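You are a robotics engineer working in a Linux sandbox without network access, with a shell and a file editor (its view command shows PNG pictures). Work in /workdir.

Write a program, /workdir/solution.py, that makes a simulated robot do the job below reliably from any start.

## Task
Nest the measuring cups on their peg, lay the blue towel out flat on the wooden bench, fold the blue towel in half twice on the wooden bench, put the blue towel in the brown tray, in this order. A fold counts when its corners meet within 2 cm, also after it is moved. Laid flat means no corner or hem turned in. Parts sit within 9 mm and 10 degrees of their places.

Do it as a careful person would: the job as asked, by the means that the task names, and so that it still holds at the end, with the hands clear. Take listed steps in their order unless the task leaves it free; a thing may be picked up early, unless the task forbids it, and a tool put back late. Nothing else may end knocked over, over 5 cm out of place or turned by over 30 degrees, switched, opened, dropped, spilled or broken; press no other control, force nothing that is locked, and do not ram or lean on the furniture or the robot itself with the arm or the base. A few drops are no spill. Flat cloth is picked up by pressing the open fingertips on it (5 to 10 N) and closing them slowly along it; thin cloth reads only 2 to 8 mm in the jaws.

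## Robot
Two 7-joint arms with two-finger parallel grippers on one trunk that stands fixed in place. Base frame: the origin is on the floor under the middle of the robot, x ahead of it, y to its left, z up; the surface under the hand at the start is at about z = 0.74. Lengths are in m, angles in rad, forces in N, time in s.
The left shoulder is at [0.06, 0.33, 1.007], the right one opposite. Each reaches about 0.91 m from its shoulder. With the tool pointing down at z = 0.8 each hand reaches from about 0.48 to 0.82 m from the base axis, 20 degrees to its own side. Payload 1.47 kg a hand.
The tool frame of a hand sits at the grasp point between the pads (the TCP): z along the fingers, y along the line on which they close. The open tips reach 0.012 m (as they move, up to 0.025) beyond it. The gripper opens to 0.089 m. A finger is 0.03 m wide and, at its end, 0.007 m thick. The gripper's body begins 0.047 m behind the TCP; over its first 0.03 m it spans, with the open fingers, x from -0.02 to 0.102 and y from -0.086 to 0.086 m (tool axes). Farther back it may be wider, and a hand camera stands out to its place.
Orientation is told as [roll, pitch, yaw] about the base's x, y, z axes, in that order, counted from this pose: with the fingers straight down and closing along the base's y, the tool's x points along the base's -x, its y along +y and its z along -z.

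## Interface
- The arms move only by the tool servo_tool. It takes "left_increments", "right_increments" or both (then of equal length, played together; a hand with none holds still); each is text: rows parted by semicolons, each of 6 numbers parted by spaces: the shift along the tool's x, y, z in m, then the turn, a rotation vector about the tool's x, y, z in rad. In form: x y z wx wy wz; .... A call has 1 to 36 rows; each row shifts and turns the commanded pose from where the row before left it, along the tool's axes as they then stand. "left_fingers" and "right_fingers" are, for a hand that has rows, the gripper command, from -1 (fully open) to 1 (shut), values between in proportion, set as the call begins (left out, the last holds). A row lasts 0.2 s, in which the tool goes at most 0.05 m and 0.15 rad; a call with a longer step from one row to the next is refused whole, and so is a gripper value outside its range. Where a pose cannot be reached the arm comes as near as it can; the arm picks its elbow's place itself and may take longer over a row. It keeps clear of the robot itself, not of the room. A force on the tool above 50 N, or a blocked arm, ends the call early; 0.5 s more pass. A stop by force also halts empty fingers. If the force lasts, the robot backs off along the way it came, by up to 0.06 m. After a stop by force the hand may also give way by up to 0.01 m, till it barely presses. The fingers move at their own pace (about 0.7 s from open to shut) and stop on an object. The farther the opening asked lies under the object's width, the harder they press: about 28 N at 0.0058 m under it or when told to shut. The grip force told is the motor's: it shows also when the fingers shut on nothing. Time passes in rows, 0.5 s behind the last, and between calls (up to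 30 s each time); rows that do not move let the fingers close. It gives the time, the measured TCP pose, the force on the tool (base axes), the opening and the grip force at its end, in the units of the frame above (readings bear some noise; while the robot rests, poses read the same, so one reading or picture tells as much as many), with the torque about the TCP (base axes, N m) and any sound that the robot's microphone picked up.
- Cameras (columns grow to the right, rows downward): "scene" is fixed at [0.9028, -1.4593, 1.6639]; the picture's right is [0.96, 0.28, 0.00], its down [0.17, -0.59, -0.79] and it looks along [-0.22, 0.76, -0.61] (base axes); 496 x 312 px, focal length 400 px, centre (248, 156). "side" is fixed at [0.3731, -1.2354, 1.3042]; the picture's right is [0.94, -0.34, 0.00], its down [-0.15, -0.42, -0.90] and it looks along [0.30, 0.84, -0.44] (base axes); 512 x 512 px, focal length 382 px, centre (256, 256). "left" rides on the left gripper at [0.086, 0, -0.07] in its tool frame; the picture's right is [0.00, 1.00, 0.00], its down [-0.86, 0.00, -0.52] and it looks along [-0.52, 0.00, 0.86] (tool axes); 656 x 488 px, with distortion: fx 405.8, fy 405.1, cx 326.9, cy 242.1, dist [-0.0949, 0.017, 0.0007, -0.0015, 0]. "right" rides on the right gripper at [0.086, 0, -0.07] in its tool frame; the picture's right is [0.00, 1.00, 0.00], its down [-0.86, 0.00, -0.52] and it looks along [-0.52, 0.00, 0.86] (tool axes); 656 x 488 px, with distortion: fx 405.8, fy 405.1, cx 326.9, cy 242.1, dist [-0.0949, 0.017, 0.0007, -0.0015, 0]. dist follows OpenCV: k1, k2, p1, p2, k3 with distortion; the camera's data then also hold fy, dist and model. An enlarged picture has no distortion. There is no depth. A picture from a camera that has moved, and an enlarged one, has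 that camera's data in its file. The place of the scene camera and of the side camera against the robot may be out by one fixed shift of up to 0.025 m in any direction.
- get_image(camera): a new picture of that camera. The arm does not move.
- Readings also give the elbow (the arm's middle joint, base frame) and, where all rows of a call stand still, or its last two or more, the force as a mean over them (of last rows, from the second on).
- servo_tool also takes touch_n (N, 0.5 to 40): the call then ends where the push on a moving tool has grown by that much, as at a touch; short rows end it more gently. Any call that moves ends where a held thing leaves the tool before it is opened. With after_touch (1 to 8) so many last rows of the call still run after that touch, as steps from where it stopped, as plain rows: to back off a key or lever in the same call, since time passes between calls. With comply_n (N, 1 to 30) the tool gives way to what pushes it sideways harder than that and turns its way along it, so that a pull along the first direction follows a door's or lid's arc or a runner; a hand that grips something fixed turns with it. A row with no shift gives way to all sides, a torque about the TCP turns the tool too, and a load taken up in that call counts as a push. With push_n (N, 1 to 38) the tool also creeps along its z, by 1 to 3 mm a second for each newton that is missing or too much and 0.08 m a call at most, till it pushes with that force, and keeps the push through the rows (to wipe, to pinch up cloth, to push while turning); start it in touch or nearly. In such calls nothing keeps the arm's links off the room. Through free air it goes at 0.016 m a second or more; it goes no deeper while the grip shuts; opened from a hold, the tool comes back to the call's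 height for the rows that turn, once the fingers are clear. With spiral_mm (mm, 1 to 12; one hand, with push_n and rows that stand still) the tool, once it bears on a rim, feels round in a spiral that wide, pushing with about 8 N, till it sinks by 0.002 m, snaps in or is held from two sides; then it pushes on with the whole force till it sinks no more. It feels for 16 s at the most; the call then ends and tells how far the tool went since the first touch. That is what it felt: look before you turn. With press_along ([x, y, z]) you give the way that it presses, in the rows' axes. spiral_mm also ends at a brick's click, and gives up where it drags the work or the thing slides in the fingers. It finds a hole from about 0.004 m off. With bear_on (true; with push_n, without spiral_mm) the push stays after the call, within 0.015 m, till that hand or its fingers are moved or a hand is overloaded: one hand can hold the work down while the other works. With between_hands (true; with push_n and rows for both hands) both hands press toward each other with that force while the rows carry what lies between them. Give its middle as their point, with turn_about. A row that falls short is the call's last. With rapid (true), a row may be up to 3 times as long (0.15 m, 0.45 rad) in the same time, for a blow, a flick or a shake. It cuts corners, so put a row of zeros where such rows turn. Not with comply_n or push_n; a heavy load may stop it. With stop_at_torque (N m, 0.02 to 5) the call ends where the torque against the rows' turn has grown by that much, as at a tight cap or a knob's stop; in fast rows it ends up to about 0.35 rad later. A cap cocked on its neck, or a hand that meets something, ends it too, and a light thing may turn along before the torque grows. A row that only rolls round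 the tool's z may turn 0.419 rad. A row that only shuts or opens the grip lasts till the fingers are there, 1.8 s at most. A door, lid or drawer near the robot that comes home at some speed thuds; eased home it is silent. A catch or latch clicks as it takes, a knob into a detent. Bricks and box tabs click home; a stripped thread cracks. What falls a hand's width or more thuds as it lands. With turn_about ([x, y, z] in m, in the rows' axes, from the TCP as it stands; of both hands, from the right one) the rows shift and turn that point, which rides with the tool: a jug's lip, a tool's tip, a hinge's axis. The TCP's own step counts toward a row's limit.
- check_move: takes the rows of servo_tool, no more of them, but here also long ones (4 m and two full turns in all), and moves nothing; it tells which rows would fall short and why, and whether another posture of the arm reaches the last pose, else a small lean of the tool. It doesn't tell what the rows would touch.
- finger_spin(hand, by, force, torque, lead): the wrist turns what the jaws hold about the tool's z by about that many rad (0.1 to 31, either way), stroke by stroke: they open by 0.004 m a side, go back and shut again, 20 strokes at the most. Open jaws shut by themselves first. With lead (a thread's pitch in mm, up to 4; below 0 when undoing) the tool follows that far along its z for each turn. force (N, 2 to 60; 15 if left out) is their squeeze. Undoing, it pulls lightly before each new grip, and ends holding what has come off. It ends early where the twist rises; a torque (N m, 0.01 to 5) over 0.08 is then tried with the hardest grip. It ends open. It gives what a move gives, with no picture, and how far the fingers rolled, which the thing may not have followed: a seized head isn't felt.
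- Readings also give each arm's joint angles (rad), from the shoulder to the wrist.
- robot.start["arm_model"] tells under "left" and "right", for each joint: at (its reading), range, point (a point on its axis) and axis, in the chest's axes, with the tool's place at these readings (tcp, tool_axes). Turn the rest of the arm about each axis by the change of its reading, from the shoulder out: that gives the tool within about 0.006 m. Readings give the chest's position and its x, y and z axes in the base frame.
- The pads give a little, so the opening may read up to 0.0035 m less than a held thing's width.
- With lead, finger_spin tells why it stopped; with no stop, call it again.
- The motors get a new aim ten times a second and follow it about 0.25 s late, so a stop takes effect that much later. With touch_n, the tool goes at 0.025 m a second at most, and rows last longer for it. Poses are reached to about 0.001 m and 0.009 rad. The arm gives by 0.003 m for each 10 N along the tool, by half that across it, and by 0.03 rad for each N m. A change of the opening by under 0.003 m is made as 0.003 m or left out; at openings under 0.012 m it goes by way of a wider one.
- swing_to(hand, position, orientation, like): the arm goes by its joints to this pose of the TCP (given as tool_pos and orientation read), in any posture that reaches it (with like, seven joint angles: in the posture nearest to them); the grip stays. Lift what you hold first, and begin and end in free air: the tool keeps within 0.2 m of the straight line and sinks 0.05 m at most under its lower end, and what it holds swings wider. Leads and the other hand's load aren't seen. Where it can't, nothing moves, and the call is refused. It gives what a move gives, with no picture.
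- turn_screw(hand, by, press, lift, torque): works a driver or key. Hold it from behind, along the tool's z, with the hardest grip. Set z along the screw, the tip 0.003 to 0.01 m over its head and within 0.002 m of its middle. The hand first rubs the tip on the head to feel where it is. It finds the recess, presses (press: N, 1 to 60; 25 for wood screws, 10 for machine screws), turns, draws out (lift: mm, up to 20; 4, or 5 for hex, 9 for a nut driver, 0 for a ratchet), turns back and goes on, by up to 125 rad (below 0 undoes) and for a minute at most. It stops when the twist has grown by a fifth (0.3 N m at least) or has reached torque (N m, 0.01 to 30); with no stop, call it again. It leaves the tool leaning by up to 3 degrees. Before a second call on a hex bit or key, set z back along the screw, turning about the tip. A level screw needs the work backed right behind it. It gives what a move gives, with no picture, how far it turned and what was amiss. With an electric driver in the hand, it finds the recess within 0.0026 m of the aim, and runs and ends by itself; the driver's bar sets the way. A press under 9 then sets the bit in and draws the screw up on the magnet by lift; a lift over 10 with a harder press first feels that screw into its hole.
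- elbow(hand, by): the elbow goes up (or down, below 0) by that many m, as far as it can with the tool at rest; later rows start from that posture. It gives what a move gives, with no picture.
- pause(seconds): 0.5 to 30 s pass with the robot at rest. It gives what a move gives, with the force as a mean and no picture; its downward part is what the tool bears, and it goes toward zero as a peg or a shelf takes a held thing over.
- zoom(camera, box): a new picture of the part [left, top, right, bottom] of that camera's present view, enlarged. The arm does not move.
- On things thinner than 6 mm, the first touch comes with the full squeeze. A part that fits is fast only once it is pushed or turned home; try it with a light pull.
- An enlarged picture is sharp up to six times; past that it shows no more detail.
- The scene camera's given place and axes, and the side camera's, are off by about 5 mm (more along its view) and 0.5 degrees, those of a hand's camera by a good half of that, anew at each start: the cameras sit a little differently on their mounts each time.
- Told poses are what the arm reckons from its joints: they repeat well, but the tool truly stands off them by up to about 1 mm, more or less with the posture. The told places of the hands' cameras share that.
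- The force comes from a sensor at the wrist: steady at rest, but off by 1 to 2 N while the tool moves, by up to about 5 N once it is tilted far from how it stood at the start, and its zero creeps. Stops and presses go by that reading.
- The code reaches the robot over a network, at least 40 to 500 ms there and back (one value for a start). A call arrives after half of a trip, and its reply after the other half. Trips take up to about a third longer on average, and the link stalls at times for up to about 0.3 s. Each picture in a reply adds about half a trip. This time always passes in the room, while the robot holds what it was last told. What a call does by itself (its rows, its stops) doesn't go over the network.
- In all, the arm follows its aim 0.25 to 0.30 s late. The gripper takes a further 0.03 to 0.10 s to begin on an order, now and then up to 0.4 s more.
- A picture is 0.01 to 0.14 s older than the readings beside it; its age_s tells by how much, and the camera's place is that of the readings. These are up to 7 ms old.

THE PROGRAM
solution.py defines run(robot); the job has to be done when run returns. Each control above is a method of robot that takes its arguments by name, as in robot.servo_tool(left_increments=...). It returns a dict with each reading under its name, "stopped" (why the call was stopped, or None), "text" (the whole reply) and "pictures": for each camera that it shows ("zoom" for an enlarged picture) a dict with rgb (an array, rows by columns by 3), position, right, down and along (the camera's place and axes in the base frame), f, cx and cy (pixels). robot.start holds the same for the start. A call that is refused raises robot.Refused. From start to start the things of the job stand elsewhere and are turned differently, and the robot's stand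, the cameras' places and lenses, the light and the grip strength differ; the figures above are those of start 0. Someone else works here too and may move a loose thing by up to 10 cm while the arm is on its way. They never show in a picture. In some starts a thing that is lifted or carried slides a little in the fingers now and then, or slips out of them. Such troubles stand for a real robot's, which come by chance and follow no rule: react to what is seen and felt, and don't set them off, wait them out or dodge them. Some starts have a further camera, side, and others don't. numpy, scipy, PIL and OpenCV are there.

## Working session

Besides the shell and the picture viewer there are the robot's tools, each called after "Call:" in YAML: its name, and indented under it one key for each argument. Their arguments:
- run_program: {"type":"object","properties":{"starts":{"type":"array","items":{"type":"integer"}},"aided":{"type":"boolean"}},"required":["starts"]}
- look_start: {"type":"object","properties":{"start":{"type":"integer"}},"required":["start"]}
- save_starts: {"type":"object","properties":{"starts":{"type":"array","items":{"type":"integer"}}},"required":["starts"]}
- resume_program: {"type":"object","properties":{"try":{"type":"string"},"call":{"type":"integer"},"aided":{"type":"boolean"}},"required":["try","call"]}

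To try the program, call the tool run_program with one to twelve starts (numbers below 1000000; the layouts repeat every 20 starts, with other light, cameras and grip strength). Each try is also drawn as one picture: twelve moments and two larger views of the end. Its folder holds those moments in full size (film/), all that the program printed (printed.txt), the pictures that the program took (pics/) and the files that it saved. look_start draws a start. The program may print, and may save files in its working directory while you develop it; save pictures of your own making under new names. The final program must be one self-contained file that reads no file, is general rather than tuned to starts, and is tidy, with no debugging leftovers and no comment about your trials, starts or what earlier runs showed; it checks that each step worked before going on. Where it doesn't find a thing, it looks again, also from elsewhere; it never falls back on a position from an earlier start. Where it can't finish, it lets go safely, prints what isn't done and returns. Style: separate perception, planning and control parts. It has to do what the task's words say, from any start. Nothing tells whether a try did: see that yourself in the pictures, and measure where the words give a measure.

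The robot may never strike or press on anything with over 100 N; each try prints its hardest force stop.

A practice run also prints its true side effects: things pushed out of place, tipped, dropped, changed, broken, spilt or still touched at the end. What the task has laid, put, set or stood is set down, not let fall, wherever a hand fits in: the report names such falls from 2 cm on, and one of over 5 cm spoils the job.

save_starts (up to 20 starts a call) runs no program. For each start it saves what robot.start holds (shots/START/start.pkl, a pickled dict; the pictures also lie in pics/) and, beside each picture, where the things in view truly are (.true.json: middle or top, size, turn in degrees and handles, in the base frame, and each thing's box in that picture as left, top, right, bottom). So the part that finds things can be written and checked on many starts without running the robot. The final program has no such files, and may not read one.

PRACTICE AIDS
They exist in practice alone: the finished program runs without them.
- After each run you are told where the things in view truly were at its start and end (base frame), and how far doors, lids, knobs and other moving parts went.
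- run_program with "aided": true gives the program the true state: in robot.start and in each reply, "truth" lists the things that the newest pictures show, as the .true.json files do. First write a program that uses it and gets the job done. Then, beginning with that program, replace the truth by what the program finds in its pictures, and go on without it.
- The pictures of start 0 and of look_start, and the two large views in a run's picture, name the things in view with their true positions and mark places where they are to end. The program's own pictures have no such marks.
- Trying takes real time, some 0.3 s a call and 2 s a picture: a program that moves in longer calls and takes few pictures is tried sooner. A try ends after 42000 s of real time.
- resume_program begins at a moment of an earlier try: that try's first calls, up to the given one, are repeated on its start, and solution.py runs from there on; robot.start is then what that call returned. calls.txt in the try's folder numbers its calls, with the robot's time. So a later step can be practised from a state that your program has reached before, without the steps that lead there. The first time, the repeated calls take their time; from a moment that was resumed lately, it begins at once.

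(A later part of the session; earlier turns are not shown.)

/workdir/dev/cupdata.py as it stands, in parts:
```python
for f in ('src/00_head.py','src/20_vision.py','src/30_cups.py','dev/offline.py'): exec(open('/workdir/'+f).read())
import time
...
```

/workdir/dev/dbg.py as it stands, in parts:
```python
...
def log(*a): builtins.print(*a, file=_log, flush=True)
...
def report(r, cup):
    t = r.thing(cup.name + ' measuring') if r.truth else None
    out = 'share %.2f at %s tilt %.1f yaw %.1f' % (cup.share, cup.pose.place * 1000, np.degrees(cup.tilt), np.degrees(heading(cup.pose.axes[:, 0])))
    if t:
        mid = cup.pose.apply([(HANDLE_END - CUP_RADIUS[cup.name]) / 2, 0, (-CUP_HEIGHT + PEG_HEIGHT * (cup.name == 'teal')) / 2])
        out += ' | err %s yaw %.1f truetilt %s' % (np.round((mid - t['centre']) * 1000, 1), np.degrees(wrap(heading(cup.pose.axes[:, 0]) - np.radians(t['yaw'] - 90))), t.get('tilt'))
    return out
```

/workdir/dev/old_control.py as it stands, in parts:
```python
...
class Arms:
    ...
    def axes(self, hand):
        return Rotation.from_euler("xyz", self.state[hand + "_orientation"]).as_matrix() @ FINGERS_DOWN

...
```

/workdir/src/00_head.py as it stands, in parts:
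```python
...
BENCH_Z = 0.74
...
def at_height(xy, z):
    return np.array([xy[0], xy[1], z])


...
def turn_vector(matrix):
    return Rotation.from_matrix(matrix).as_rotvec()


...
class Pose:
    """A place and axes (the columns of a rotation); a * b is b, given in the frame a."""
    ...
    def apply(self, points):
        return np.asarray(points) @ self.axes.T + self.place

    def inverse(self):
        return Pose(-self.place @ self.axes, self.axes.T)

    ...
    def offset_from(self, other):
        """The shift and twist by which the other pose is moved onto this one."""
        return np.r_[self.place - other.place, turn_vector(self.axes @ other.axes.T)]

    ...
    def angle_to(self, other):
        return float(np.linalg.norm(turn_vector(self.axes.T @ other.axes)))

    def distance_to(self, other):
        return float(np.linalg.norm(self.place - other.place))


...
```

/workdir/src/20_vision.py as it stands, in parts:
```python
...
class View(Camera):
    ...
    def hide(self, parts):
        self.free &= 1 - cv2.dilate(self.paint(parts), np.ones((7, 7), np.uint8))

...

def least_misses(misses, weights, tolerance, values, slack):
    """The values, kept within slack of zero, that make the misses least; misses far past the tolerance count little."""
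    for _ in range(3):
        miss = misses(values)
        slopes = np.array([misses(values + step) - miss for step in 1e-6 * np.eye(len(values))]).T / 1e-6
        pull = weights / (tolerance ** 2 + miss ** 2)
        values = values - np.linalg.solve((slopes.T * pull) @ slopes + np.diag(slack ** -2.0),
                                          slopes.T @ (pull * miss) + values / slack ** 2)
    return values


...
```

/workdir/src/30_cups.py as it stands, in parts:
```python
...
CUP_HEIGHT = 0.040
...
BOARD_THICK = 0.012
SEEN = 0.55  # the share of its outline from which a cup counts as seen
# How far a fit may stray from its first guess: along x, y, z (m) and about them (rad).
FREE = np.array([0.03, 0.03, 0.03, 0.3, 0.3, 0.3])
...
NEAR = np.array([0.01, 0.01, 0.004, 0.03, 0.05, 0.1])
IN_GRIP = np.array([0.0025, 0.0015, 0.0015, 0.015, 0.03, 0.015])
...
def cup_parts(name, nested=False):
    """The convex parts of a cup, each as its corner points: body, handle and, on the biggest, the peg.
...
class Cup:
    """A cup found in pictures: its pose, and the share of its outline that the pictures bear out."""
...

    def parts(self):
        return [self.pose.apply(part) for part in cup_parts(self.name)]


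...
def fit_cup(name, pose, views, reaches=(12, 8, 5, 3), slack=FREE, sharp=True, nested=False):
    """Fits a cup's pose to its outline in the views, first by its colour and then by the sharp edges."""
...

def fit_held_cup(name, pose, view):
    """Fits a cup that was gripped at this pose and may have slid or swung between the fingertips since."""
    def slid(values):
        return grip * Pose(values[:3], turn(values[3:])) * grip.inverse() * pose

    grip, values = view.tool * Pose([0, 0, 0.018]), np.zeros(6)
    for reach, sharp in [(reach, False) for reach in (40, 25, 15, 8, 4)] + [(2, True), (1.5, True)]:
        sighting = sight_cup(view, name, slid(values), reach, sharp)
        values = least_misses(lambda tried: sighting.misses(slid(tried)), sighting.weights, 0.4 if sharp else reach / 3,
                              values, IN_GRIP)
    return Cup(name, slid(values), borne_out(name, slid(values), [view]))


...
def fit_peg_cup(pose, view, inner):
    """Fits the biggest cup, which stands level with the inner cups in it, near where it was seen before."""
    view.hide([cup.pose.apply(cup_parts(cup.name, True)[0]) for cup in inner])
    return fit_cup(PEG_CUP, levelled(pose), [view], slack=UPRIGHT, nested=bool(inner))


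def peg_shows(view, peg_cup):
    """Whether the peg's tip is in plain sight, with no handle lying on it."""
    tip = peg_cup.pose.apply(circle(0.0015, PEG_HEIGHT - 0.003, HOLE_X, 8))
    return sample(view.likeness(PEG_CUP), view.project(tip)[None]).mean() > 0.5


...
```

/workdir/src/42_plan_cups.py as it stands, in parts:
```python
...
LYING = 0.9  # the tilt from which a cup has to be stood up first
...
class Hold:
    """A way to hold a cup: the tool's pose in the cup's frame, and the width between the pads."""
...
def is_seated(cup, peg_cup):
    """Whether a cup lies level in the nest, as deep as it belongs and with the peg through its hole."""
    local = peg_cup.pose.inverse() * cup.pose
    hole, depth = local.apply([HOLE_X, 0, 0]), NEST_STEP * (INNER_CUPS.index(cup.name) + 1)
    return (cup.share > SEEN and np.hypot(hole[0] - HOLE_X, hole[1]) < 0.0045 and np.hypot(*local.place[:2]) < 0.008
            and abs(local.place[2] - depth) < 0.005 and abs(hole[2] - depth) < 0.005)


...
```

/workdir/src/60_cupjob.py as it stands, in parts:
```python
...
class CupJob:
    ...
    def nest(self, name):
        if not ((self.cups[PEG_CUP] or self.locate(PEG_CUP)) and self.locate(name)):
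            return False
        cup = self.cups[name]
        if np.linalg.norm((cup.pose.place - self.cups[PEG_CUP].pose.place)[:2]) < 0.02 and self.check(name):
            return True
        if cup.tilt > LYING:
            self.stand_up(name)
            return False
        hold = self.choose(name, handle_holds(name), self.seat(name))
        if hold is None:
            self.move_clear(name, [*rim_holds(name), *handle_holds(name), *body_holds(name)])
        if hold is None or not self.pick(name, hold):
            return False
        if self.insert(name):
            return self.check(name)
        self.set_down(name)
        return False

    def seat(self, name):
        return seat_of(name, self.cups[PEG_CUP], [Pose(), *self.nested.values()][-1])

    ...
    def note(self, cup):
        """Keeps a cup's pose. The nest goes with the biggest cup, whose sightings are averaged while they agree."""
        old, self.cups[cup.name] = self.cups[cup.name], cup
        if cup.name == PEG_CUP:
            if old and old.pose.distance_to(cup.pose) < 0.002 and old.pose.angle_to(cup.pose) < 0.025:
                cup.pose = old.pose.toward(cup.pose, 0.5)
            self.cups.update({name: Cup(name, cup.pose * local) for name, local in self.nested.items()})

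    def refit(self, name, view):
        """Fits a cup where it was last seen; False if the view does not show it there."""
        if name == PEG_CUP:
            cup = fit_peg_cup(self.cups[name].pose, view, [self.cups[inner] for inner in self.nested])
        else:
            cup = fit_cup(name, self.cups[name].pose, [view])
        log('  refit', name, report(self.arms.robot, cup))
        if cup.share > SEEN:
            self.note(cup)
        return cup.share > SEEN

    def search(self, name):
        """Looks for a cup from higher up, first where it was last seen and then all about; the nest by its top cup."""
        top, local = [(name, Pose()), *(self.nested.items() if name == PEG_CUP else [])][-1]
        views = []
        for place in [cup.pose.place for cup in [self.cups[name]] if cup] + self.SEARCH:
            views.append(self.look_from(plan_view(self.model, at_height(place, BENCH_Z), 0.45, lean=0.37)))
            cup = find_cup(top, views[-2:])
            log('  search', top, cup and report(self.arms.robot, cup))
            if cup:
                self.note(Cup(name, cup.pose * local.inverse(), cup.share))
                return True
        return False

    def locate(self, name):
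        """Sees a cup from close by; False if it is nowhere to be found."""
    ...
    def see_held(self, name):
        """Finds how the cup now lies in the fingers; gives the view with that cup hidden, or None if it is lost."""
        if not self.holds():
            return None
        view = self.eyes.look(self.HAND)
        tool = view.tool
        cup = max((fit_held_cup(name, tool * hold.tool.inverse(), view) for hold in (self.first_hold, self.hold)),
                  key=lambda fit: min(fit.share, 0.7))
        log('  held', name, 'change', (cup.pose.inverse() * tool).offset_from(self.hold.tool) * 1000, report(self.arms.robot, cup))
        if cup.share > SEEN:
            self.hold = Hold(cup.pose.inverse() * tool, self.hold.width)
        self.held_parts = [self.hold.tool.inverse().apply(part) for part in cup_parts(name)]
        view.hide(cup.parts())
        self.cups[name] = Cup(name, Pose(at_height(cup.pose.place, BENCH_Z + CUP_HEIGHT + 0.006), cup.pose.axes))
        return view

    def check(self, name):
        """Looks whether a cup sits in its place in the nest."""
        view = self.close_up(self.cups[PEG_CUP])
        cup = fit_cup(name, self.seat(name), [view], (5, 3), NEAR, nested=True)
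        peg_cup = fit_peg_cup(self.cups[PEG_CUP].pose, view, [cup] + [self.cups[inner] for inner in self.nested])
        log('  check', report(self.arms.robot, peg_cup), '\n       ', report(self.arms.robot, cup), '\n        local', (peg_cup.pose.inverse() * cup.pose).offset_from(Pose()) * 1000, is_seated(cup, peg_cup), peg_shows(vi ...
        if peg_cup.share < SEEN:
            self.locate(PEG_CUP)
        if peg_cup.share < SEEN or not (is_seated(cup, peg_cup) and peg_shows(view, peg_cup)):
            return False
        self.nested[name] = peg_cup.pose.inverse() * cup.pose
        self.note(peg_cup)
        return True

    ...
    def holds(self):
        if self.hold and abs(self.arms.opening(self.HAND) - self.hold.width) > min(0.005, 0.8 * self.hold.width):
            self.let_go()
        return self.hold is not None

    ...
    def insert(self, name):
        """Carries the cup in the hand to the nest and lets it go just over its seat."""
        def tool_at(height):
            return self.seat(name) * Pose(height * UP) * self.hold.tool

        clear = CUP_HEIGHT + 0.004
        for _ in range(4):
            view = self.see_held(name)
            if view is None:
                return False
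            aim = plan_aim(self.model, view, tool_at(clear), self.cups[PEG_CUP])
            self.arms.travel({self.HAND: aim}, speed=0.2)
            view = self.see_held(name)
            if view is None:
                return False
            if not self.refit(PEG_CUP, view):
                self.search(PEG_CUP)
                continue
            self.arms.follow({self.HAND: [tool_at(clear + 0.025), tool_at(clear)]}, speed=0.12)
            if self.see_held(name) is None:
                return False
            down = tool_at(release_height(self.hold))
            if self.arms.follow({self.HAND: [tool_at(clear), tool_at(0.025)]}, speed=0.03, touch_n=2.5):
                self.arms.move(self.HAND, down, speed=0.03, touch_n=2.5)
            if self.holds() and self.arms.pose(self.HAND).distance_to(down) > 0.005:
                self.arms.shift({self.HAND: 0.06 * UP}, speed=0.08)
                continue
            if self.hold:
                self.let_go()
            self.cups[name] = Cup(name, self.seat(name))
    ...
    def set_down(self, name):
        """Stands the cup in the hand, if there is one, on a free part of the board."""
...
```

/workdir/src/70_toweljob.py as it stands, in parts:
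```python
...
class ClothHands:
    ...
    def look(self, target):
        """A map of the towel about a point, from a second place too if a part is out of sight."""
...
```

```bash
cd /workdir && python3 - <<'EOF'
import re
p='src/30_cups.py'; s=open(p).read()
s=s.replace('''SEEN = 0.55  # the share of its outline from which a cup counts as seen
''','''SEEN, SEEN_AGAIN = 0.55, 0.35  # the shares of its outline from which a cup counts as seen: anew, and where expected
''')
s=s.replace('''    def parts(self):
        return [self.pose.apply(part) for part in cup_parts(self.name)]
''','''    def is_seen(self, expected=None):
        """Whether enough of the outline is borne out; less will do at the very pose that was expected."""
        again = expected is not None and self.pose.distance_to(expected) < 0.004 and self.pose.angle_to(expected) < 0.05
        return self.share > (SEEN_AGAIN if again else SEEN)

    def parts(self):
        return [self.pose.apply(part) for part in cup_parts(self.name)]
''')
s=s.replace('def fit_held_cup(name, pose, view):','def fit_held_cup(name, pose, view, slack):')
s=s.replace('values, IN_GRIP)','values, slack)')
open(p,'w').write(s)

p='src/42_plan_cups.py'; s=open(p).read()
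s=s.replace('return (cup.share > SEEN and np.hypot','return (cup.is_seen() and np.hypot')
open(p,'w').write(s)

p='src/60_cupjob.py'; s=open(p).read()
s=s.replace('''        self.set_down(name)
        return False

    def seat''','''        self.set_down(name)
        self.locate(PEG_CUP)
        return False

    def seat''')
s=s.replace('''        if name == PEG_CUP:
            cup = fit_peg_cup(self.cups[name].pose, view, [self.cups[inner] for inner in self.nested])
        else:
            cup = fit_cup(name, self.cups[name].pose, [view])
        log('  refit', name, report(self.arms.robot, cup))
        if cup.share > SEEN:
            self.note(cup)
        return cup.share > SEEN
''','''        last = self.cups[name].pose
        if name == PEG_CUP:
            cup = fit_peg_cup(last, view, [self.cups[inner] for inner in self.nested])
        else:
            cup = fit_cup(name, last, [view])
        seen = cup.is_seen(last if name == PEG_CUP else None)
        log('  refit', name, seen, report(self.arms.robot, cup))  # DBG
        if seen:
            self.note(cup)
        return seen
''')
s=s.replace('''        views = []
        for place in [cup.pose.place for cup in [self.cups[name]] if cup] + self.SEARCH:
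''','''        aside = (0.24, -0.24) if self.hold else (0.0,)  # a cup in the hand hides the middle of the picture
        views = []
        for place in [cup.pose.place[:2] - [0, y] for cup in [self.cups[name]] if cup for y in aside] + self.SEARCH:
''')
s=s.replace('''        """Finds how the cup now lies in the fingers; gives the view with that cup hidden, or None if it is lost."""
        if not self.holds():
            return None
        view = self.eyes.look(self.HAND)
        tool = view.tool
        cup = max((fit_held_cup(name, tool * hold.tool.inverse(), view) for hold in (self.first_hold, self.hold)),
                  key=lambda fit: min(fit.share, 0.7))
        log('  held', name, 'change', (cup.pose.inverse() * tool).offset_from(self.hold.tool) * 1000, report(self.arms.robot, cup))
        if cup.share > SEEN:
            self.hold = Hold(cup.pose.inverse() * tool, self.hold.width)
        self.held_parts = [self.hold.tool.inverse().apply(part) for part in cup_parts(name)]
        view.hide(cup.parts())
        self.cups[name] = Cup(name, Pose(at_height(cup.pose.place, BENCH_Z + CUP_HEIGHT + 0.006), cup.pose.axes))
        return view
''','''        """Finds how the cup now lies in the fingers and gives the view with that cup hidden; None if it is not held well."""
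        if not self.holds():
            return None
        view = self.eyes.look(self.HAND)
        first, last = (view.tool * hold.tool.inverse() for hold in (self.first_hold, self.hold))
        cup = max((fit_held_cup(name, pose, view, IN_GRIP) for pose in (first, last)), key=lambda fit: min(fit.share, 0.7))
        if not cup.is_seen(last):
            cup = fit_held_cup(name, last, view, 8 * IN_GRIP)
        seen, roll = cup.is_seen(last), turn_vector(first.axes.T @ cup.pose.axes)[0]
        log('  held', name, seen, 'roll %.3f' % roll, 'change', (cup.pose.inverse() * view.tool).offset_from(self.hold.tool) * 1000, report(self.arms.robot, cup))  # DBG
        if seen:
            self.hold = Hold(cup.pose.inverse() * view.tool, self.hold.width)
        self.held_parts = [self.hold.tool.inverse().apply(part) for part in cup_parts(name)]
        view.hide(cup.parts())
        self.cups[name] = Cup(name, Pose(at_height(cup.pose.place, BENCH_Z + CUP_HEIGHT + 0.006), cup.pose.axes))
        return view if seen and abs(roll) < 0.12 else None
''')
s=s.replace('''        if peg_cup.share < SEEN:
            self.locate(PEG_CUP)
        if peg_cup.share < SEEN or not (is_seated(cup, peg_cup) and peg_shows(view, peg_cup)):
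            return False
''','''        if not peg_cup.is_seen(self.cups[PEG_CUP].pose):
            self.locate(PEG_CUP)
            return False
        if not (is_seated(cup, peg_cup) and peg_shows(view, peg_cup)):
            return False
''')
s=s.replace('''        cup = self.cups[name]
        if cup.tilt < LYING:
            cup = fit_cup(name, cup.pose, [self.eyes.look(self.HAND)], (16, 10, 6, 3), NEAR)
        log('  pregrasp', name, report(self.arms.robot, cup))
        if cup.share < SEEN or cup.pose.distance_to(self.cups[name].pose) > 0.008:
            return False
''','''        cup, expected = self.cups[name], None
        if cup.tilt < LYING:
            cup, expected = fit_cup(name, cup.pose, [self.eyes.look(self.HAND)], (16, 10, 6, 3), NEAR), cup.pose
        log('  pregrasp', name, report(self.arms.robot, cup))
        if not cup.is_seen(expected) or cup.pose.distance_to(self.cups[name].pose) > 0.008:
            self.search(name)
            return False
''')
s=s.replace('''        if self.see_held(name) is None:
            return
        pose = self.board''','''        self.see_held(name)
        if not self.hold:
            return
        pose = self.board''')
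s=re.sub(r"(^\s+log\(.*\))$", r"\1  # DBG", s, flags=re.M)
open(p,'w').write(s)
EOF
grep -n "log(" src/60_cupjob.py | grep -v DBG; grep -n "SEEN" src/*.py; diff src_bak_046/60_cupjob.py src/60_cupjob.py | head -150
```

```text
src/30_cups.py:13:SEEN, SEEN_AGAIN = 0.55, 0.35  # the shares of its outline from which a cup counts as seen: anew, and where expected
src/30_cups.py:110:        return self.share > (SEEN_AGAIN if again else SEEN)
44a45
>         self.locate(PEG_CUP)
84a86
>         last = self.cups[name].pose
86c88
<             cup = fit_peg_cup(self.cups[name].pose, view, [self.cups[inner] for inner in self.nested])
---
>             cup = fit_peg_cup(last, view, [self.cups[inner] for inner in self.nested])
88,90c90,93
<             cup = fit_cup(name, self.cups[name].pose, [view])
<         log('  refit', name, report(self.arms.robot, cup))
<         if cup.share > SEEN:
---
>             cup = fit_cup(name, last, [view])
>         seen = cup.is_seen(last if name == PEG_CUP else None)
>         log('  refit', name, seen, report(self.arms.robot, cup))  # DBG
>         if seen:
92c95
<         return cup.share > SEEN
---
>         return seen
96a100
>         aside = (0.24, -0.24) if self.hold else (0.0,)  # a cup in the hand hides the middle of the picture
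98c102
<         for place in [cup.pose.place for cup in [self.cups[name]] if cup] + self.SEARCH:
---
>         for place in [cup.pose.place[:2] - [0, y] for cup in [self.cups[name]] if cup for y in aside] + self.SEARCH:
101c105
<             log('  search', top, cup and report(self.arms.robot, cup))
---
>             log('  search', top, cup and report(self.arms.robot, cup))  # DBG
117c121
<         """Finds how the cup now lies in the fingers; gives the view with that cup hidden, or None if it is lost."""
---
>         """Finds how the cup now lies in the fingers and gives the view with that cup hidden; None if it is not held well."""
121,126c125,132
<         tool = view.tool
<         cup = max((fit_held_cup(name, tool * hold.tool.inverse(), view) for hold in (self.first_hold, self.hold)),
<                   key=lambda fit: min(fit.share, 0.7))
<         log('  held', name, 'change', (cup.pose.inverse() * tool).offset_from(self.hold.tool) * 1000, report(self.arms.robot, cup))
<         if cup.share > SEEN:
<             self.hold = Hold(cup.pose.inverse() * tool, self.hold.width)
---
>         first, last = (view.tool * hold.tool.inverse() for hold in (self.first_hold, self.hold))
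>         cup = max((fit_held_cup(name, pose, view, IN_GRIP) for pose in (first, last)), key=lambda fit: min(fit.share, 0.7))
>         if not cup.is_seen(last):
>             cup = fit_held_cup(name, last, view, 8 * IN_GRIP)
>         seen, roll = cup.is_seen(last), turn_vector(first.axes.T @ cup.pose.axes)[0]
>         log('  held', name, seen, 'roll %.3f' % roll, 'change', (cup.pose.inverse() * view.tool).offset_from(self.hold.tool) * 1000, report(self.arms.robot, cup))  # DBG
>         if seen:
>             self.hold = Hold(cup.pose.inverse() * view.tool, self.hold.width)
130c136
<         return view
---
>         return view if seen and abs(roll) < 0.12 else None
137,138c143,144
<         log('  check', report(self.arms.robot, peg_cup), '\n       ', report(self.arms.robot, cup), '\n        local', (peg_cup.pose.inverse() * cup.pose).offset_from(Pose()) * 1000, is_seated(cup, peg_cup), peg_shows(view, peg_cup))
<         if peg_cup.share < SEEN:
---
>         log('  check', report(self.arms.robot, peg_cup), '\n       ', report(self.arms.robot, cup), '\n        local', (peg_cup.pose.inverse() * cup.pose).offset_from(Pose()) * 1000, is_seated(cup, peg_cup), peg_shows(view, peg_cup))  # DBG
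>         if not peg_cup.is_seen(self.cups[PEG_CUP].pose):
140c146,147
<         if peg_cup.share < SEEN or not (is_seated(cup, peg_cup) and peg_shows(view, peg_cup)):
---
>             return False
>         if not (is_seated(cup, peg_cup) and peg_shows(view, peg_cup)):
162c169
<         log('  lying', report(self.arms.robot, self.cups[name]))
---
>         log('  lying', report(self.arms.robot, self.cups[name]))  # DBG
173c180
<         log('  hold', hold and (hold.tool.place, hold.tool.axes[:, 0], hold.tool.axes[:, 2], self.model.posture(self.cups[name].pose * hold.tool)))
---
>         log('  hold', hold and (hold.tool.place, hold.tool.axes[:, 0], hold.tool.axes[:, 2], self.model.posture(self.cups[name].pose * hold.tool)))  # DBG
182c189
<         cup = self.cups[name]
---
>         cup, expected = self.cups[name], None
184,186c191,194
<             cup = fit_cup(name, cup.pose, [self.eyes.look(self.HAND)], (16, 10, 6, 3), NEAR)
<         log('  pregrasp', name, report(self.arms.robot, cup))
<         if cup.share < SEEN or cup.pose.distance_to(self.cups[name].pose) > 0.008:
---
>             cup, expected = fit_cup(name, cup.pose, [self.eyes.look(self.HAND)], (16, 10, 6, 3), NEAR), cup.pose
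>         log('  pregrasp', name, report(self.arms.robot, cup))  # DBG
>         if not cup.is_seen(expected) or cup.pose.distance_to(self.cups[name].pose) > 0.008:
>             self.search(name)
234c242,243
<         if self.see_held(name) is None:
---
>         self.see_held(name)
>         if not self.hold:
```

```bash
cd /workdir && cat src/37_towel.py src/44_plan_towel.py
```

```text
# ----------------------------------------------------------------------------
# Perception: the towel
# ----------------------------------------------------------------------------
TOWEL_LENGTH, TOWEL_WIDTH, CLOTH_Z = 0.45, 0.336, BENCH_Z + 0.002
BLUE, PALE, BARE = range(3)
CLOTH_SHADES = {BLUE: ("blue",), PALE: ("white", "grey")}
ANY_CLOTH = CLOTH_SHADES[BLUE] + CLOTH_SHADES[PALE]
# The stripes run along the short edges; these are the bands on both sides of each of the two hems.
HEM_BANDS = {"blue": [(-0.015, 0.0, BARE), (0.0, 0.019, BLUE), (0.019, 0.041, PALE), (0.041, 0.063, PALE)],
             "white": [(-0.015, 0.0, BARE), (0.0, 0.021, PALE), (0.021, 0.0435, BLUE), (0.0435, 0.064, PALE)]}
SURE = 0.72  # the score from which a corner counts as recognised


class Corner:
    """A corner of the towel, with the ways along its long edge and along its hem, and how well it shows.

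    Its place is where the two edges would meet; gap tells how much of the tip is curled or turned in.
    """

    def __init__(self, place, inward, along, hem=None, score=0.0, gap=0.0):
        self.place, self.inward, self.along, self.hem, self.score, self.gap = place, inward, along, hem, score, gap

    def at(self, inward, along):
        return self.place + inward * self.inward + along * self.along


@lru_cache(maxsize=None)
def corner_patches(hem):
    """The patches of one colour along both edges of a corner, short of its tip, as (points, colour)."""
    def patch(inward, along):
        return np.dstack(np.meshgrid(np.linspace(*inward, 4), np.linspace(*along, 4))).reshape(-1, 2)

    patches = [(patch((near + 0.003, far - 0.003), along), colour) for near, far, colour in HEM_BANDS[hem]
               for along in ((0.04, 0.06), (0.07, 0.095))]
    patches += [(patch((0.047, 0.06), (0.002, 0.016)), PALE), (patch((0.035, 0.06), (-0.012, -0.002)), BARE),
                (patch((-0.012, 0.025), (-0.015, -0.006)), BARE)]
    return np.array([points for points, _ in patches]), np.array([colour for _, colour in patches])


class TowelMap:
    """The towel seen from above: the colours of the bench's cells and the towel's outline among them."""

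    def __init__(self, views, scene):
        self.grid, self.views = Grid(0.002, (0.16, -0.76), (1.04, 0.5)), views
        blue, pale, count = self.grid.likeness(views, CLOTH_Z, *CLOTH_SHADES.values())
        self.seen, possible = count > 0, scene.may_be_cloth(self.grid.xy)
        blue, pale = blue * possible, pale * possible
        self.colours = np.dstack([blue, pale, np.clip(self.seen - blue - pale, 0, 1)]).astype(np.float32)
        cloth = cv2.morphologyEx((blue + pale > 0.5).astype(np.uint8), cv2.MORPH_OPEN, np.ones((3, 3), np.uint8))
        _, labels = cv2.connectedComponents(cloth)
        stripes = np.bincount(labels.ravel(), ((blue > 0.6) & (cloth > 0)).ravel())
        self.found = stripes.max() * self.grid.step ** 2 > 0.0008
        self.mask = np.zeros_like(cloth)
        if self.found:
            contour = max(cv2.findContours((labels == stripes.argmax()).astype(np.uint8), cv2.RETR_EXTERNAL,
                                           cv2.CHAIN_APPROX_NONE)[0], key=len)
            cv2.fillPoly(self.mask, [contour], 1)
            self.outline = self.grid.points(contour[:, 0])
            self.points = self.grid.xy[self.mask > 0]
            self.middle, self.share = self.points.mean(0), len(self.points) * self.grid.step ** 2 / (TOWEL_LENGTH * TOWEL_WIDTH)
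            self.is_spread = self.share > 0.85

    def colours_at(self, points):
        cells = self.grid.cells(points)
        return sample(self.colours, cells.reshape(len(cells), -1, 2)).reshape(cells.shape[:-1] + (3,))

    def gap_to(self, point):
        return float(np.linalg.norm(self.outline - point, axis=1).min())

    def covers(self, points):
        """For each point, from 0 to 1, whether it lies on the towel."""
        return sample(self.mask.astype(np.float32), self.grid.cells(points)[None])[0]

    def chord(self, start, end):
        """The length of the cloth on the line through two points."""
        beyond = 0.04 * unit(end - start)
        points = np.linspace(start - beyond, end + beyond, 500)
        return float(self.covers(points).sum() * np.linalg.norm(points[1] - points[0]))

    @cached_property
    def tips(self):
        """The points at which the outline juts out, the sharpest first, each with the way into the cloth."""
        radius, tips = 0.025, []
        near = [self.points[np.linalg.norm(self.points - point, axis=1) < radius] for point in self.outline[::2]]
        shares = np.array([len(points) for points in near]) * self.grid.step ** 2 / (np.pi * radius ** 2)
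        for k in np.argsort(shares):
            point = self.outline[2 * k]
            if shares[k] < 0.46 and all(np.linalg.norm(point - other) > radius for other, _ in tips):
                tips.append((point, unit(near[k].mean(0) - point)))
        return tips

    def match_corner(self, guess, hem, reach, twist):
        """The corner with this hem that shows best within reach and twist of a guess."""
        patches, colours = corner_patches(hem)
        shifts = np.dstack(np.meshgrid(*[np.linspace(-reach, reach, 7)] * 2)).reshape(-1, 2)
        frames = np.array([[guess.inward, guess.along] @ turn(-angle * UP)[:2, :2]
                           for angle in np.linspace(-twist, twist, 11)])
        points = guess.place + shifts[:, None, None, None] + (patches @ frames[:, None])
        shown = self.colours_at(points.reshape((-1,) + points.shape[2:])).mean(2)[:, np.arange(len(colours)), colours]
        best = (shown.mean(1) + 0.3 * shown.min(1)).argmax()
        place = guess.place + shifts[best // len(frames)]
        return Corner(place, *frames[best % len(frames)], hem, float(shown[best].min()), self.gap_to(place))

    @cached_property
    def corners(self):
        """The corners that are recognised at the tips of the outline, the best first."""
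        found, corners = [], []
        for point, way in self.tips:
            edges = unit(way + normal(way)), unit(way - normal(way))
            for order, hem in product((1, -1), HEM_BANDS):
                corner = Corner(point - 0.006 * way, *edges[::order])
                for reach, twist in ((0.024, 0.55), (0.008, 0.12), (0.003, 0.04)):
                    corner = self.match_corner(corner, hem, reach, twist)
                found.append(corner)
        for corner in sorted(found, key=lambda corner: 8 * corner.gap - corner.score):
            sure = corner.score > (SURE if corner.gap < 0.018 else 0.93) and corner.gap < 0.026
            if sure and all(np.linalg.norm(corner.place - other.place) > 0.035 for other in corners):
                corners.append(corner)
        return corners

    def traces(self, point):
        """The outline from near a point on, in both senses, each with 1 if the cloth lies to its left, else -1."""
        run = np.roll(self.outline, -np.linalg.norm(self.outline - point, axis=1).argmin(), 0)
        sense = np.sign(cv2.contourArea(run.astype(np.float32), oriented=True))
        return (run, sense), (run[::-1], -sense)

    @cached_property
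    def quad(self):
        return Quad(self)

    def hidden(self):
        """The points of the outline beyond which the views show nothing."""
        beside = cv2.dilate((~self.seen).astype(np.uint8), np.ones((9, 9), np.uint8))
        return self.grid.xy[(beside > 0) & (self.mask > 0)]

    def near_hem(self):
        """The shades of the flat towel's near hem."""
        corners = self.quad.corners
        colours = self.colours_at(np.linspace(*(0.98 * corners[[1, 2]] + 0.02 * corners[[0, 3]]), 30)).mean(0)
        return CLOTH_SHADES[BLUE if colours[BLUE] > colours[PALE] else PALE]

    def tray_around(self):
        """The share of the outline beyond which the tray shows."""
        brown, _ = self.grid.likeness(self.views, CLOTH_Z, ("brown",))
        inner, outer = (cv2.dilate(self.mask, np.ones((size, size), np.uint8)) for size in (5, 9))
        return float((brown[outer > inner] > 0.5).mean())


class Quad:
    """The four straight edges that fit the towel's outline.

    The corners are the far left, near left, near right and far right one; the sides left, near, right and far.
    """

    def __init__(self, towel):
        middle, size, angle = cv2.minAreaRect(towel.outline.astype(np.float32))
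        turns = int(np.round(angle / 90))
        frame = Rectangle(middle, np.radians(angle - 90 * turns), np.roll(size, turns))
        local, lines = frame.local(towel.outline), []
        for axis, sign in ((0, 1), (1, 1), (0, -1), (1, -1)):
            edge = (np.abs(local[:, 1 - axis]) < 0.42 * frame.size[1 - axis]) & (sign * local[:, axis] > 0)
            points = towel.outline[edge] if edge.sum() > 5 else towel.outline
            line = cv2.fitLine(points.astype(np.float32), cv2.DIST_L1, 0, 1e-4, 1e-3).ravel()
            out = normal(line[:2]) * np.sign(sign * normal(line[:2]) @ frame.axes[axis])
            lines.append(np.r_[out, out @ line[2:] + towel.grid.step / 2])
        pairs = np.stack([lines, np.roll(lines, -1, 0)], 1)
        self.corners = np.array([np.linalg.lstsq(pair[:, :2], pair[:, 2], rcond=None)[0] for pair in pairs])
        self.sides = np.linalg.norm(self.corners - np.roll(self.corners, -1, 0), axis=1)
        self.middles = (self.corners + np.roll(self.corners, -1, 0)) / 2
        self.gaps = np.array([towel.gap_to(corner) for corner in self.corners])
        self.lengths = [towel.chord(*ends) for ends in np.linspace(self.corners[[0, 1]], self.corners[[3, 2]], 12)[1:-1]]
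        self.widths = [towel.chord(*ends) for ends in np.linspace(self.corners[[0, 3]], self.corners[[1, 2]], 12)[1:-1]]

    def matches(self, length, width, under, over, gap):
        """Whether it is a full rectangle of this length (outward from the robot) and width, with no corner missing."""
        errors = np.r_[np.subtract(self.lengths, length), np.subtract(self.widths, width)]
        return -under < errors.min() and errors.max() < over and self.gaps.max() < gap

    def is_flat(self, slack=0.0):
        return self.matches(TOWEL_LENGTH, TOWEL_WIDTH, 0.011 + 2 * slack, 0.035, 0.015 + slack)

    def is_half(self, slack=0.0):
        return self.matches(TOWEL_LENGTH / 2, TOWEL_WIDTH, 0.01 + slack, 0.016 + slack, 0.02 + slack)

    def is_quarter(self, slack=0.0, turned=False):
        sides = (TOWEL_WIDTH / 2, TOWEL_LENGTH / 2)[::-1 if turned else 1]
        return self.matches(*sides, 0.01 + slack, 0.017 + slack, 0.02 + slack)

    def shortfall(self, k, views, shades):
        """By how much, up to 0.03 m, cloth of these shades stays short of a corner in the views."""
        corner = self.corners[k]
        grid, edges = Grid(0.001, corner - 0.04, corner + 0.04), self.corners[[k - 1, (k + 1) % 4]] - corner
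        inside = np.all((grid.xy - corner) @ edges.T > -0.004 * np.linalg.norm(edges, axis=1), axis=-1)
        own = (grid.likeness(views, CLOTH_Z, shades)[0] > 0.5) & inside
        patches = cv2.morphologyEx(own.astype(np.uint8), cv2.MORPH_OPEN, np.ones((7, 7), np.uint8))
        return float(np.linalg.norm(grid.xy[patches > 0] - corner, axis=1).min(initial=0.03))

    def underlap(self, k, view):
        """How widely the lower of two layers shows at the side of a near corner: its blue stripes lie under pale ones."""
        corner, step = self.corners[k], 0.0005
        along, inward = (unit(self.corners[other] - corner) for other in (3 * (k - 1), 3 - k))
        points = corner + np.arange(0.006, 0.11, 0.001)[:, None, None] * along + np.arange(-0.008, 0.024, step)[:, None] * inward
        blue = sample(view.likeness("blue"), view.project(np.dstack([points, np.full(points.shape[:2], CLOTH_Z)])))
        pale_on_top = cv2.erode((blue[:, -12:].mean(1, keepdims=True) < 0.3).astype(np.uint8), np.ones((7, 1), np.uint8))
        return step * float((blue * pale_on_top).sum() / max(pale_on_top.sum(), 1))

    def has_far_hem(self):
        return abs(self.sides[3] - TOWEL_WIDTH) < 0.06 and min(self.sides[[0, 2]]) > 0.27 and max(self.gaps[[0, 3]]) < 0.06

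    def hems(self):
        """The pairs of corners at the ends of those sides that are as long as a hem, the neatest first."""
        pairs = []
        for k in np.flatnonzero(np.abs(self.sides - TOWEL_WIDTH) < 0.03):
            ends = [(k, k - 1, (k + 1) % 4), ((k + 1) % 4, (k + 2) % 4, k)]
            pairs.append([Corner(self.corners[at], *(unit(self.corners[other] - self.corners[at]) for other in others),
                                 "any", 1.0, self.gaps[at]) for at, *others in ends])
        return sorted((pair for pair in pairs if max(corner.gap for corner in pair) < 0.045),
                      key=lambda pair: sum(corner.gap for corner in pair))


def hem_pairs(corners):
    """The pairs of corners that may be the two ends of one hem."""
    for first, second in combinations(corners, 2):
        apart = second.place - first.place
        facing = min(first.along @ unit(apart), -second.along @ unit(apart)) > 0.8 and np.linalg.norm(apart) > 0.24
        clear = min(first.score, second.score) > 0.92 and max(first.gap, second.gap) < 0.008
        if first.hem == second.hem and np.linalg.norm(apart) < TOWEL_WIDTH + 0.015 and (facing or clear):
            yield first, second


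def cloth_share(view, place):
    """The share of a rectangle of the bench in which a view shows the towel."""
    grid = Grid(0.005, place.middle - 0.2, place.middle + 0.2)
    cloth, count = grid.likeness([view], CLOTH_Z, ANY_CLOTH)
    shown = (place.gap(grid.xy) < 0) & (count > 0)
    return (cloth[shown] > 0.5).sum() / max(shown.sum(), 1)


# ----------------------------------------------------------------------------
# Planning: the towel
# ----------------------------------------------------------------------------
PINCH = 0.046  # the jaws gather so much cloth
FLAP = 0.022  # and so much is left beyond them at an edge
INSET = 0.02  # the jaws' middle lies so far from the cloth's edge at their side
HANG = 0.52  # the height from which the towel hangs clear of the bench
STAND_FRONT = 0.16  # between the robot's stand and the bench is a gap, into which cloth can hang
LANE = 0.4  # the width that the towel and the hands need between the tray and the cups
SHUT_TIPS = np.array([0.0, 0.0, tip_reach(0.0)])


class Scene:
    """What stands around the towel, and the free lane between the tray and the cups."""

    def __init__(self, edge, tray, board, cups):
        self.edge, self.board, self.cups = edge, board, cups
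        self.parts = [part for cup in cups for part in cup.parts()]
        self.beside = np.concatenate([board.border()] + [(part[::3, None] + circle(0.015, 0.0, count=4)).reshape(-1, 3)[:, :2]
                                                         for part in self.parts])
        self.note_tray(tray)

    def note_tray(self, tray):
        """Keeps the tray's place, and lays out the lane and in it the bed on which the towel is to lie."""
< truncated lines 265-329 >
....6, 13) if near else np.linspace(0.0, 1.0, 21):
        pose = tips_pose(xy, height, camera, lean + more * outward)
        if model.strain(pose, wrist=False) < 0.96:
            break
    return pose


class ClothHold:
    """A spot at which the cloth is gathered into a ridge that runs on along, toward the other hand.

    The cloth lies inward of the ridge. At a corner, depth is the length of the corner's other edge.
    """

    def __init__(self, spot, along, inward, depth=0.0):
        self.spot, self.along, self.inward, self.depth = spot, along, inward, depth

    def pads(self):
        """Points under both fingertips."""
        return self.spot + box((-0.008, 0.008), (-0.025, 0.025), (0,))[:, :2] @ [self.along, self.inward]


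class Pinch:
    """A hand's grip on a hold, with its camera along the ridge (side 1) or against it (-1)."""

    def __init__(self, hand, hold, side, opening=PINCH, lean=np.zeros(2), height=0.0):
        self.hand, self.hold, self.side, self.opening, self.lean = hand, hold, side, opening, np.linalg.norm(lean)
        self.pose = tips_pose(hold.spot, height + 0.015 * self.lean, side * hold.along, lean, opening)

    def carried(self, model, xy, height, along, lean=np.zeros(2)):
        """The hand's pose when it holds the cloth there, with the ridge at this heading."""
        return holding_pose(model, np.asarray(xy), height, self.side * direction(along), lean)

    def face(self):
        """1 if the cloth must trail away from the robot to lie with the same face up as it was pinched, else -1."""
        return SIDE[self.hand] * np.sign(self.hold.inward @ normal(self.hold.along))


def corner_hold(place, along, inward, depth):
    return ClothHold(place + (FLAP + PINCH / 2) * inward + INSET * along, along, inward, depth)


def edge_holds(run, sense, farthest):
    """Holds on a traced outline, each with its drawback: the longer and straighter the way to it, the better."""
    for distance in np.arange(farthest, 0.17, -0.03):
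        end = np.argmax(np.linalg.norm(run[:-8] - run[0], axis=1) > distance)
        if end:
            bend = np.abs((run[:end + 8] - run[0]) @ normal(unit(run[end] - run[0]))).max()
            along = unit(run[end - 12] - run[end + 7])
            inward = -sense * normal(along)
            yield 12 * max(bend - 0.008, 0.0) - distance, ClothHold(run[end] + (FLAP + PINCH / 2) * inward, along, inward)


def hold_pairs(towel):
    """The pairs of holds by which the towel may be spread, each with its drawback, the most promising first.

    Two corners of a hem lay it flat. A corner and a spot on one of its edges bring the other edge to light.
    """
    pairs = []
    for pair in (towel.quad.hems() if towel.is_spread else []) + list(hem_pairs(towel.corners)):
        gaps = [corner.gap for corner in pair]
        deeper = np.clip(1.2 * (max(gaps) - 0.006), 0.0, 0.022)
        pairs.append((8 * sum(gaps) - 1.0,
                      [corner_hold(corner.at(deeper, 0.0), corner.along, corner.inward, TOWEL_LENGTH) for corner in pair]))
    for corner in towel.corners:
        for run, sense in towel.traces(corner.place):
            on_hem = (run[20] - run[0]) @ (corner.along - corner.inward) > 0
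            first = (corner_hold(corner.place, corner.along, corner.inward, TOWEL_LENGTH) if on_hem else
                     corner_hold(corner.place, corner.inward, corner.along, TOWEL_WIDTH))
            pairs += [(drawback + 0.35 * on_hem + 8 * corner.gap, [first, second])
                      for drawback, second in edge_holds(run, sense, 0.3 if on_hem else 0.27)]
    for rank, (point, _) in enumerate(towel.tips[:5]):
        for run, sense in towel.traces(point):
            along = unit(run[25] - run[0])
            first = ClothHold(point + 0.025 * along + 0.035 * sense * normal(along), along, sense * normal(along))
            pairs += [(drawback + 0.8 + 0.05 * rank, [first, second]) for drawback, second in edge_holds(run, sense, 0.3)]
    off_cloth = [sum(1 - towel.covers(hold.pads()).mean() for hold in pair) for _, pair in pairs]
    return sorted(((drawback + 1.5 * off, pair) for (drawback, pair), off in zip(pairs, off_cloth)), key=lambda entry: entry[0])


def pinches(model, hand, scene, hold):
    """The ways in which a hand can take a hold, the easiest first."""
    outward, options = hold.along * np.sign(hold.along @ direction(model.azimuth(hold.spot))), []
    for side in (1, -1):
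        for lean in (0.0, 0.07, 0.15, -0.15, 0.3, -0.3):
            pinch = Pinch(hand, hold, side, PINCH, lean * outward, scene.floor(hold.spot))
            strain = model.strain(pinch.pose)
            if strain < 0.99:
                tips = pinch.pose.apply([[0, 0.03, 0], [0, -0.03, 0]])
                points = pinch.pose.moved(0.004 * UP).apply(hand_points(PINCH))
                if scene.room(points) > 0.002 and tips[:, 0].min() > scene.edge - 0.005:
                    options.append((max(strain, 0.6) + 2 * abs(lean), pinch))
                break
    return [pinch for _, pinch in sorted(options, key=lambda option: option[0])]


def station(models, pair, xy, height, span, across, lean=np.zeros(2)):
    """Poses for two hands that hold an edge straight across a point, the left hand at that heading from it."""
    return {pinch.hand: pinch.carried(models[pinch.hand], xy + SIDE[pinch.hand] * span / 2 * direction(across), height,
                                      heading(-SIDE[pinch.hand] * direction(across)), lean) for pinch in pair}


def trails_away(pair):
    """1 if the cloth is to trail from the hands away from the robot, -1 if toward it."""
    return 1 if is_hem(pair) or sum(pinch.face() * (1 + pinch.hold.depth) for pinch in pair) > 0 else -1


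def is_hem(pair):
    return all(pinch.hold.depth for pinch in pair)


def plan_bed(scene, pair, span):
    """Where the cloth is laid; if one corner is held, so that both hands reach the edge which comes to light."""
    if is_hem(pair):
        return Rectangle(scene.bed.middle, scene.bed.angle, (TOWEL_LENGTH, TOWEL_WIDTH))
    angle = float(np.clip(3 * scene.lane - 0.05, -0.45, -0.15)) * (pair[1].hold.depth > 0)
    depth = min(max([TOWEL_WIDTH] + [pinch.hold.depth for pinch in pair]), 0.38)
    return scene.place(Rectangle((0.335 + 0.45 * depth, scene.lane), angle, (depth, span + 0.1)), [angle])


def plan_hoist(models, scene, pair):
    """Poses by which two pinches are lifted and brought across the lane with no twist in the edge; None if too tight."""
    left, right = (pinch.hold.spot for pinch in pair)
    middle, span, across = (left + right) / 2, np.linalg.norm(left - right), heading(left - right)
    goal = np.array([0.55 if trails_away(pair) > 0 else 0.38, scene.bed.middle[1]])
    swing = wrap(heading(scene.bed.axes[1]) - across)
    stations, wrists = [{pinch.hand: pinch.pose for pinch in pair}], []
    for share, rise in ((0.0, 0.22), (0.3, 0.45), (0.65, 0.75), (1.0, 1.0)):
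        line = direction(across + share * swing) * (span - share * max(span - 0.26, 0.0))
        stations.append({})
        for pinch in pair:
            side, along = SIDE[pinch.hand], heading(pinch.hold.along)
            along += share * (swing + wrap(heading(side * (right - left)) - along))
            stations[-1][pinch.hand] = pinch.carried(models[pinch.hand], middle + share * (goal - middle) + side * line / 2,
                                                     rise * HANG, along)
    for poses in stations:
        if clearance(models, poses, 0.042) < 0.012 or max(models[hand].strain(poses[hand]) for hand in HANDS) > 1.0:
            return None
        wrists.append([models[hand].posture(poses[hand])[6] for hand in HANDS])
    return stations[1:] if np.abs(np.diff(wrists, axis=0)).max() < np.pi else None


def plan_pair(models, scene, holds):
    """Pinches for the left and the right hand on two holds and the poses by which they lift them; or None."""
    for left, right in sorted((holds, holds[::-1]), key=lambda pair: pair[1].spot[1] - pair[0].spot[1]):
        if left.spot[1] > right.spot[1] - 0.08:
            for pair in product(pinches(models["left"], "left", scene, left), pinches(models["right"], "right", scene, right)):
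                lift = plan_hoist(models, scene, pair)
                if lift:
                    return pair, lift
    return None


def kind_of(holds):
    """A number that tells a hem, a part of a hem, a long edge and an unknown edge apart."""
    return sum(hold.depth for hold in holds)


def plan_spread(models, scene, towel, missed, rut, wish):
    """The best plan for a pair of holds, or None. Pinches that lean or lie where others have missed are less sure.

    The rut tells how often in a row one kind of pair has been taken. The wish is for the "near" hem,
    for the "far" one, which turns the towel over, or for an "edge", which turns it round.
    """
    best, least = None, np.inf
    for drawback, holds in hold_pairs(towel)[:30]:
        drawback += 1.5 * (wish == "edge" and all(hold.depth for hold in holds)) + 0.1 * rut.get(kind_of(holds), 0) ** 2
        drawback += 0.5 * sum(np.linalg.norm(hold.spot - spot) < 0.025 for hold in holds for spot in missed)
        plan = drawback < least and plan_pair(models, scene, holds)
        if plan:
            far = sum(pinch.face() for pinch in plan[0]) < 0
            cost = drawback + sum(pinch.lean for pinch in plan[0]) + 0.5 * (is_hem(plan[0]) and far != (wish == "far"))
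            if cost < least:
                best, least = plan, cost
    if best: best[0][0].cost = least  # DBG
    return best


def plan_single(models, scene, towel, missed):
    """A list with one pinch for either hand, at a tip of the towel or else at its middle; empty if there is none."""
    holds = [ClothHold(point + (FLAP + PINCH / 2) * way, normal(way), way) for point, way in towel.tips]
    holds += [ClothHold(towel.middle, normal(way), way) for way in np.eye(2)]
    holds.sort(key=lambda hold: sum(np.linalg.norm(hold.spot - spot) < 0.025 for spot in missed))
    return next(([pinch] for hold in holds for hand in (HANDS if hold.spot[1] > -0.05 else HANDS[::-1])
                 for pinch in pinches(models[hand], hand, scene, hold)), [])


def plan_laying(models, pair, span, bed, start, end, lean=np.zeros(2)):
    """Poses by which hanging cloth is laid down in a bed; it first touches at a flat slant."""
    drop, across = bed.size[0] - FLAP - PINCH / 2, heading(bed.axes[1])
    for start in np.linspace(start, bed.middle, 12):
        stations = [station(models, pair, start + along * (end - start), height, span, across, along ** 3 * lean)
                    for along, height in ((0.0, HANG - 0.03), (0.06, drop), (0.3, 0.8 * drop), (0.7, 0.35 * drop), (1.0, 0.03))]
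        if all(models[hand].strain(poses[hand], wrist=False) < 1.0 for poses in stations[:3] for hand in HANDS):
            break
    return stations


def plan_smoothing(models, scene, quad, far):
    """For each hand, the pose in which it presses its corner of the far or the near hem, and how it draws it from there.

    The far hem is drawn till the whole towel is on the bench; the near one is only set square.
    """
    way = unit(quad.middles[3] - quad.middles[1])
    hem, outward = (quad.middles[3], way) if far else (quad.middles[1], -way)
    pull = scene.edge + 0.04 + TOWEL_LENGTH - hem[0] if far else 0.005
    ends, moves = [0, 3] if far else [1, 2], {}
    narrow = quad.sides[1 + 2 * far] - 1.2 * np.maximum(quad.gaps[ends] - 0.018, 0.0).sum() < 0.315
    for hand, k in zip(HANDS, ends):
        aside = SIDE[hand] * normal(way)
        spot = quad.corners[k] - (0.01 + max(quad.gaps[k] - 0.018, 0.0)) * (outward + 1.2 * aside)
        shift = hem + pull * outward + min(TOWEL_WIDTH, quad.sides[1 + 2 * far] + 0.04) / 2 * aside - quad.corners[k]
        end = holding_pose(models[hand], spot + shift, 0.0, way if narrow else -aside)
        moves[hand] = (end.moved(at_height(-shift, 0.0)), at_height(outward + 0.6 * aside, 0.0), at_height(shift, 0.0))
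    return moves


def plan_trail(scene):
    """Points and heights along which one hand draws the hanging towel out in the lane."""
    return [(np.array([x, scene.lane]), height) for x, height in ((0.3, 0.56), (0.33, 0.5), (0.48, 0.36), (0.72, 0.05))]


def plan_doubling(models, scene, pair, span, drop, start, end):
    """Three lists of poses for cloth that is pinched along its middle.

    The first lifts it, the second brings it to the start so gently that it does not swing, and the third
    lets it down into the gap and draws it over the bench's edge, which wipes its ends flat.
    """
    def stations(*steps):
        return [station(models, pair, point, height, span, np.pi / 2 + twist, -lean * scene.bed.axes[0])
                for point, height, twist, lean in steps]

    middle, top = (pair[0].hold.spot + pair[1].hold.spot) / 2, drop + 0.04
    twist, phases = wrap(heading(pair[1].hold.along) - np.pi / 2), np.linspace(0.0, 2 * np.pi, 29)[1:]
    return (stations((middle, 0.09, twist, 0.0), (middle, top, twist, 0.0)),
            stations(*((middle + share * (start - middle), top, (1 - share) * twist, 0.45 * share)
                       for share in (phases - np.sin(phases)) / (2 * np.pi))),
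            stations((start, 0.095, 0.0, 0.45), (scene.in_lane(0.0), 0.05, 0.0, 0.45), (scene.in_lane(0.05), 0.04, 0.0, 0.4),
                     (scene.in_lane(end - 0.03), 0.03, scene.bed.angle, 0.35), (scene.in_lane(end), 0.014, scene.bed.angle, 0.35)))


def plan_drag(spot, way, tray):
    """Points, heights and headings by which the folded towel is turned and drawn, fold first, over the rim into the tray."""
    into, pivot = -tray.axes[1], spot - 0.12 * way
    path = [(pivot + 0.12 * direction(angle), 0.035, angle)
            for angle in heading(way) + np.linspace(0.0, wrap(heading(into) - heading(way)), 7)[1:]]
    start, end = path[-1][0], tray.middle + (TOWEL_WIDTH / 4 - 0.02) * into
    lead, t = np.linalg.norm(end - start) / 3 * into, np.linspace(0, 1, 11)[1:, None]
    points = np.hstack([(1 - t) ** 3, 3 * t * (1 - t) ** 2, 3 * t * t * (1 - t), t ** 3]) @ [start, start + 0.3 * lead, end - 1.6 * lead, end]
    path += [(point, 0.0, heading(into)) for point in points]
    past_rim = [tray.size[1] / 2 - tray.local(point)[1] for point, _, _ in path]
    heights = np.interp(past_rim, (-0.14, -0.06, 0.03, 0.12, past_rim[-1]), (0.035, 0.085, 0.085, 0.045, 0.024))
    return [(point, height, angle) for (point, _, angle), height in zip(path, heights)]


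def plan_shove(model, tray, by):
    """Poses of the open fingertips before the tray's right wall and after they have pushed it so far to the left."""
    way = np.sign(by) * tray.axes[1]
    touch = tray.at([0.0, 0.003 - tray.size[1] / 2]) - 0.018 * way
    ways = [[tips_pose(xy, 0.017, side * way, opening=FULL_OPENING) for xy in (touch - 0.02 * way, touch + [0.0, by])]
            for side in (1, -1)]
    return min(ways, key=lambda poses: max(model.strain(pose) for pose in poses))
```

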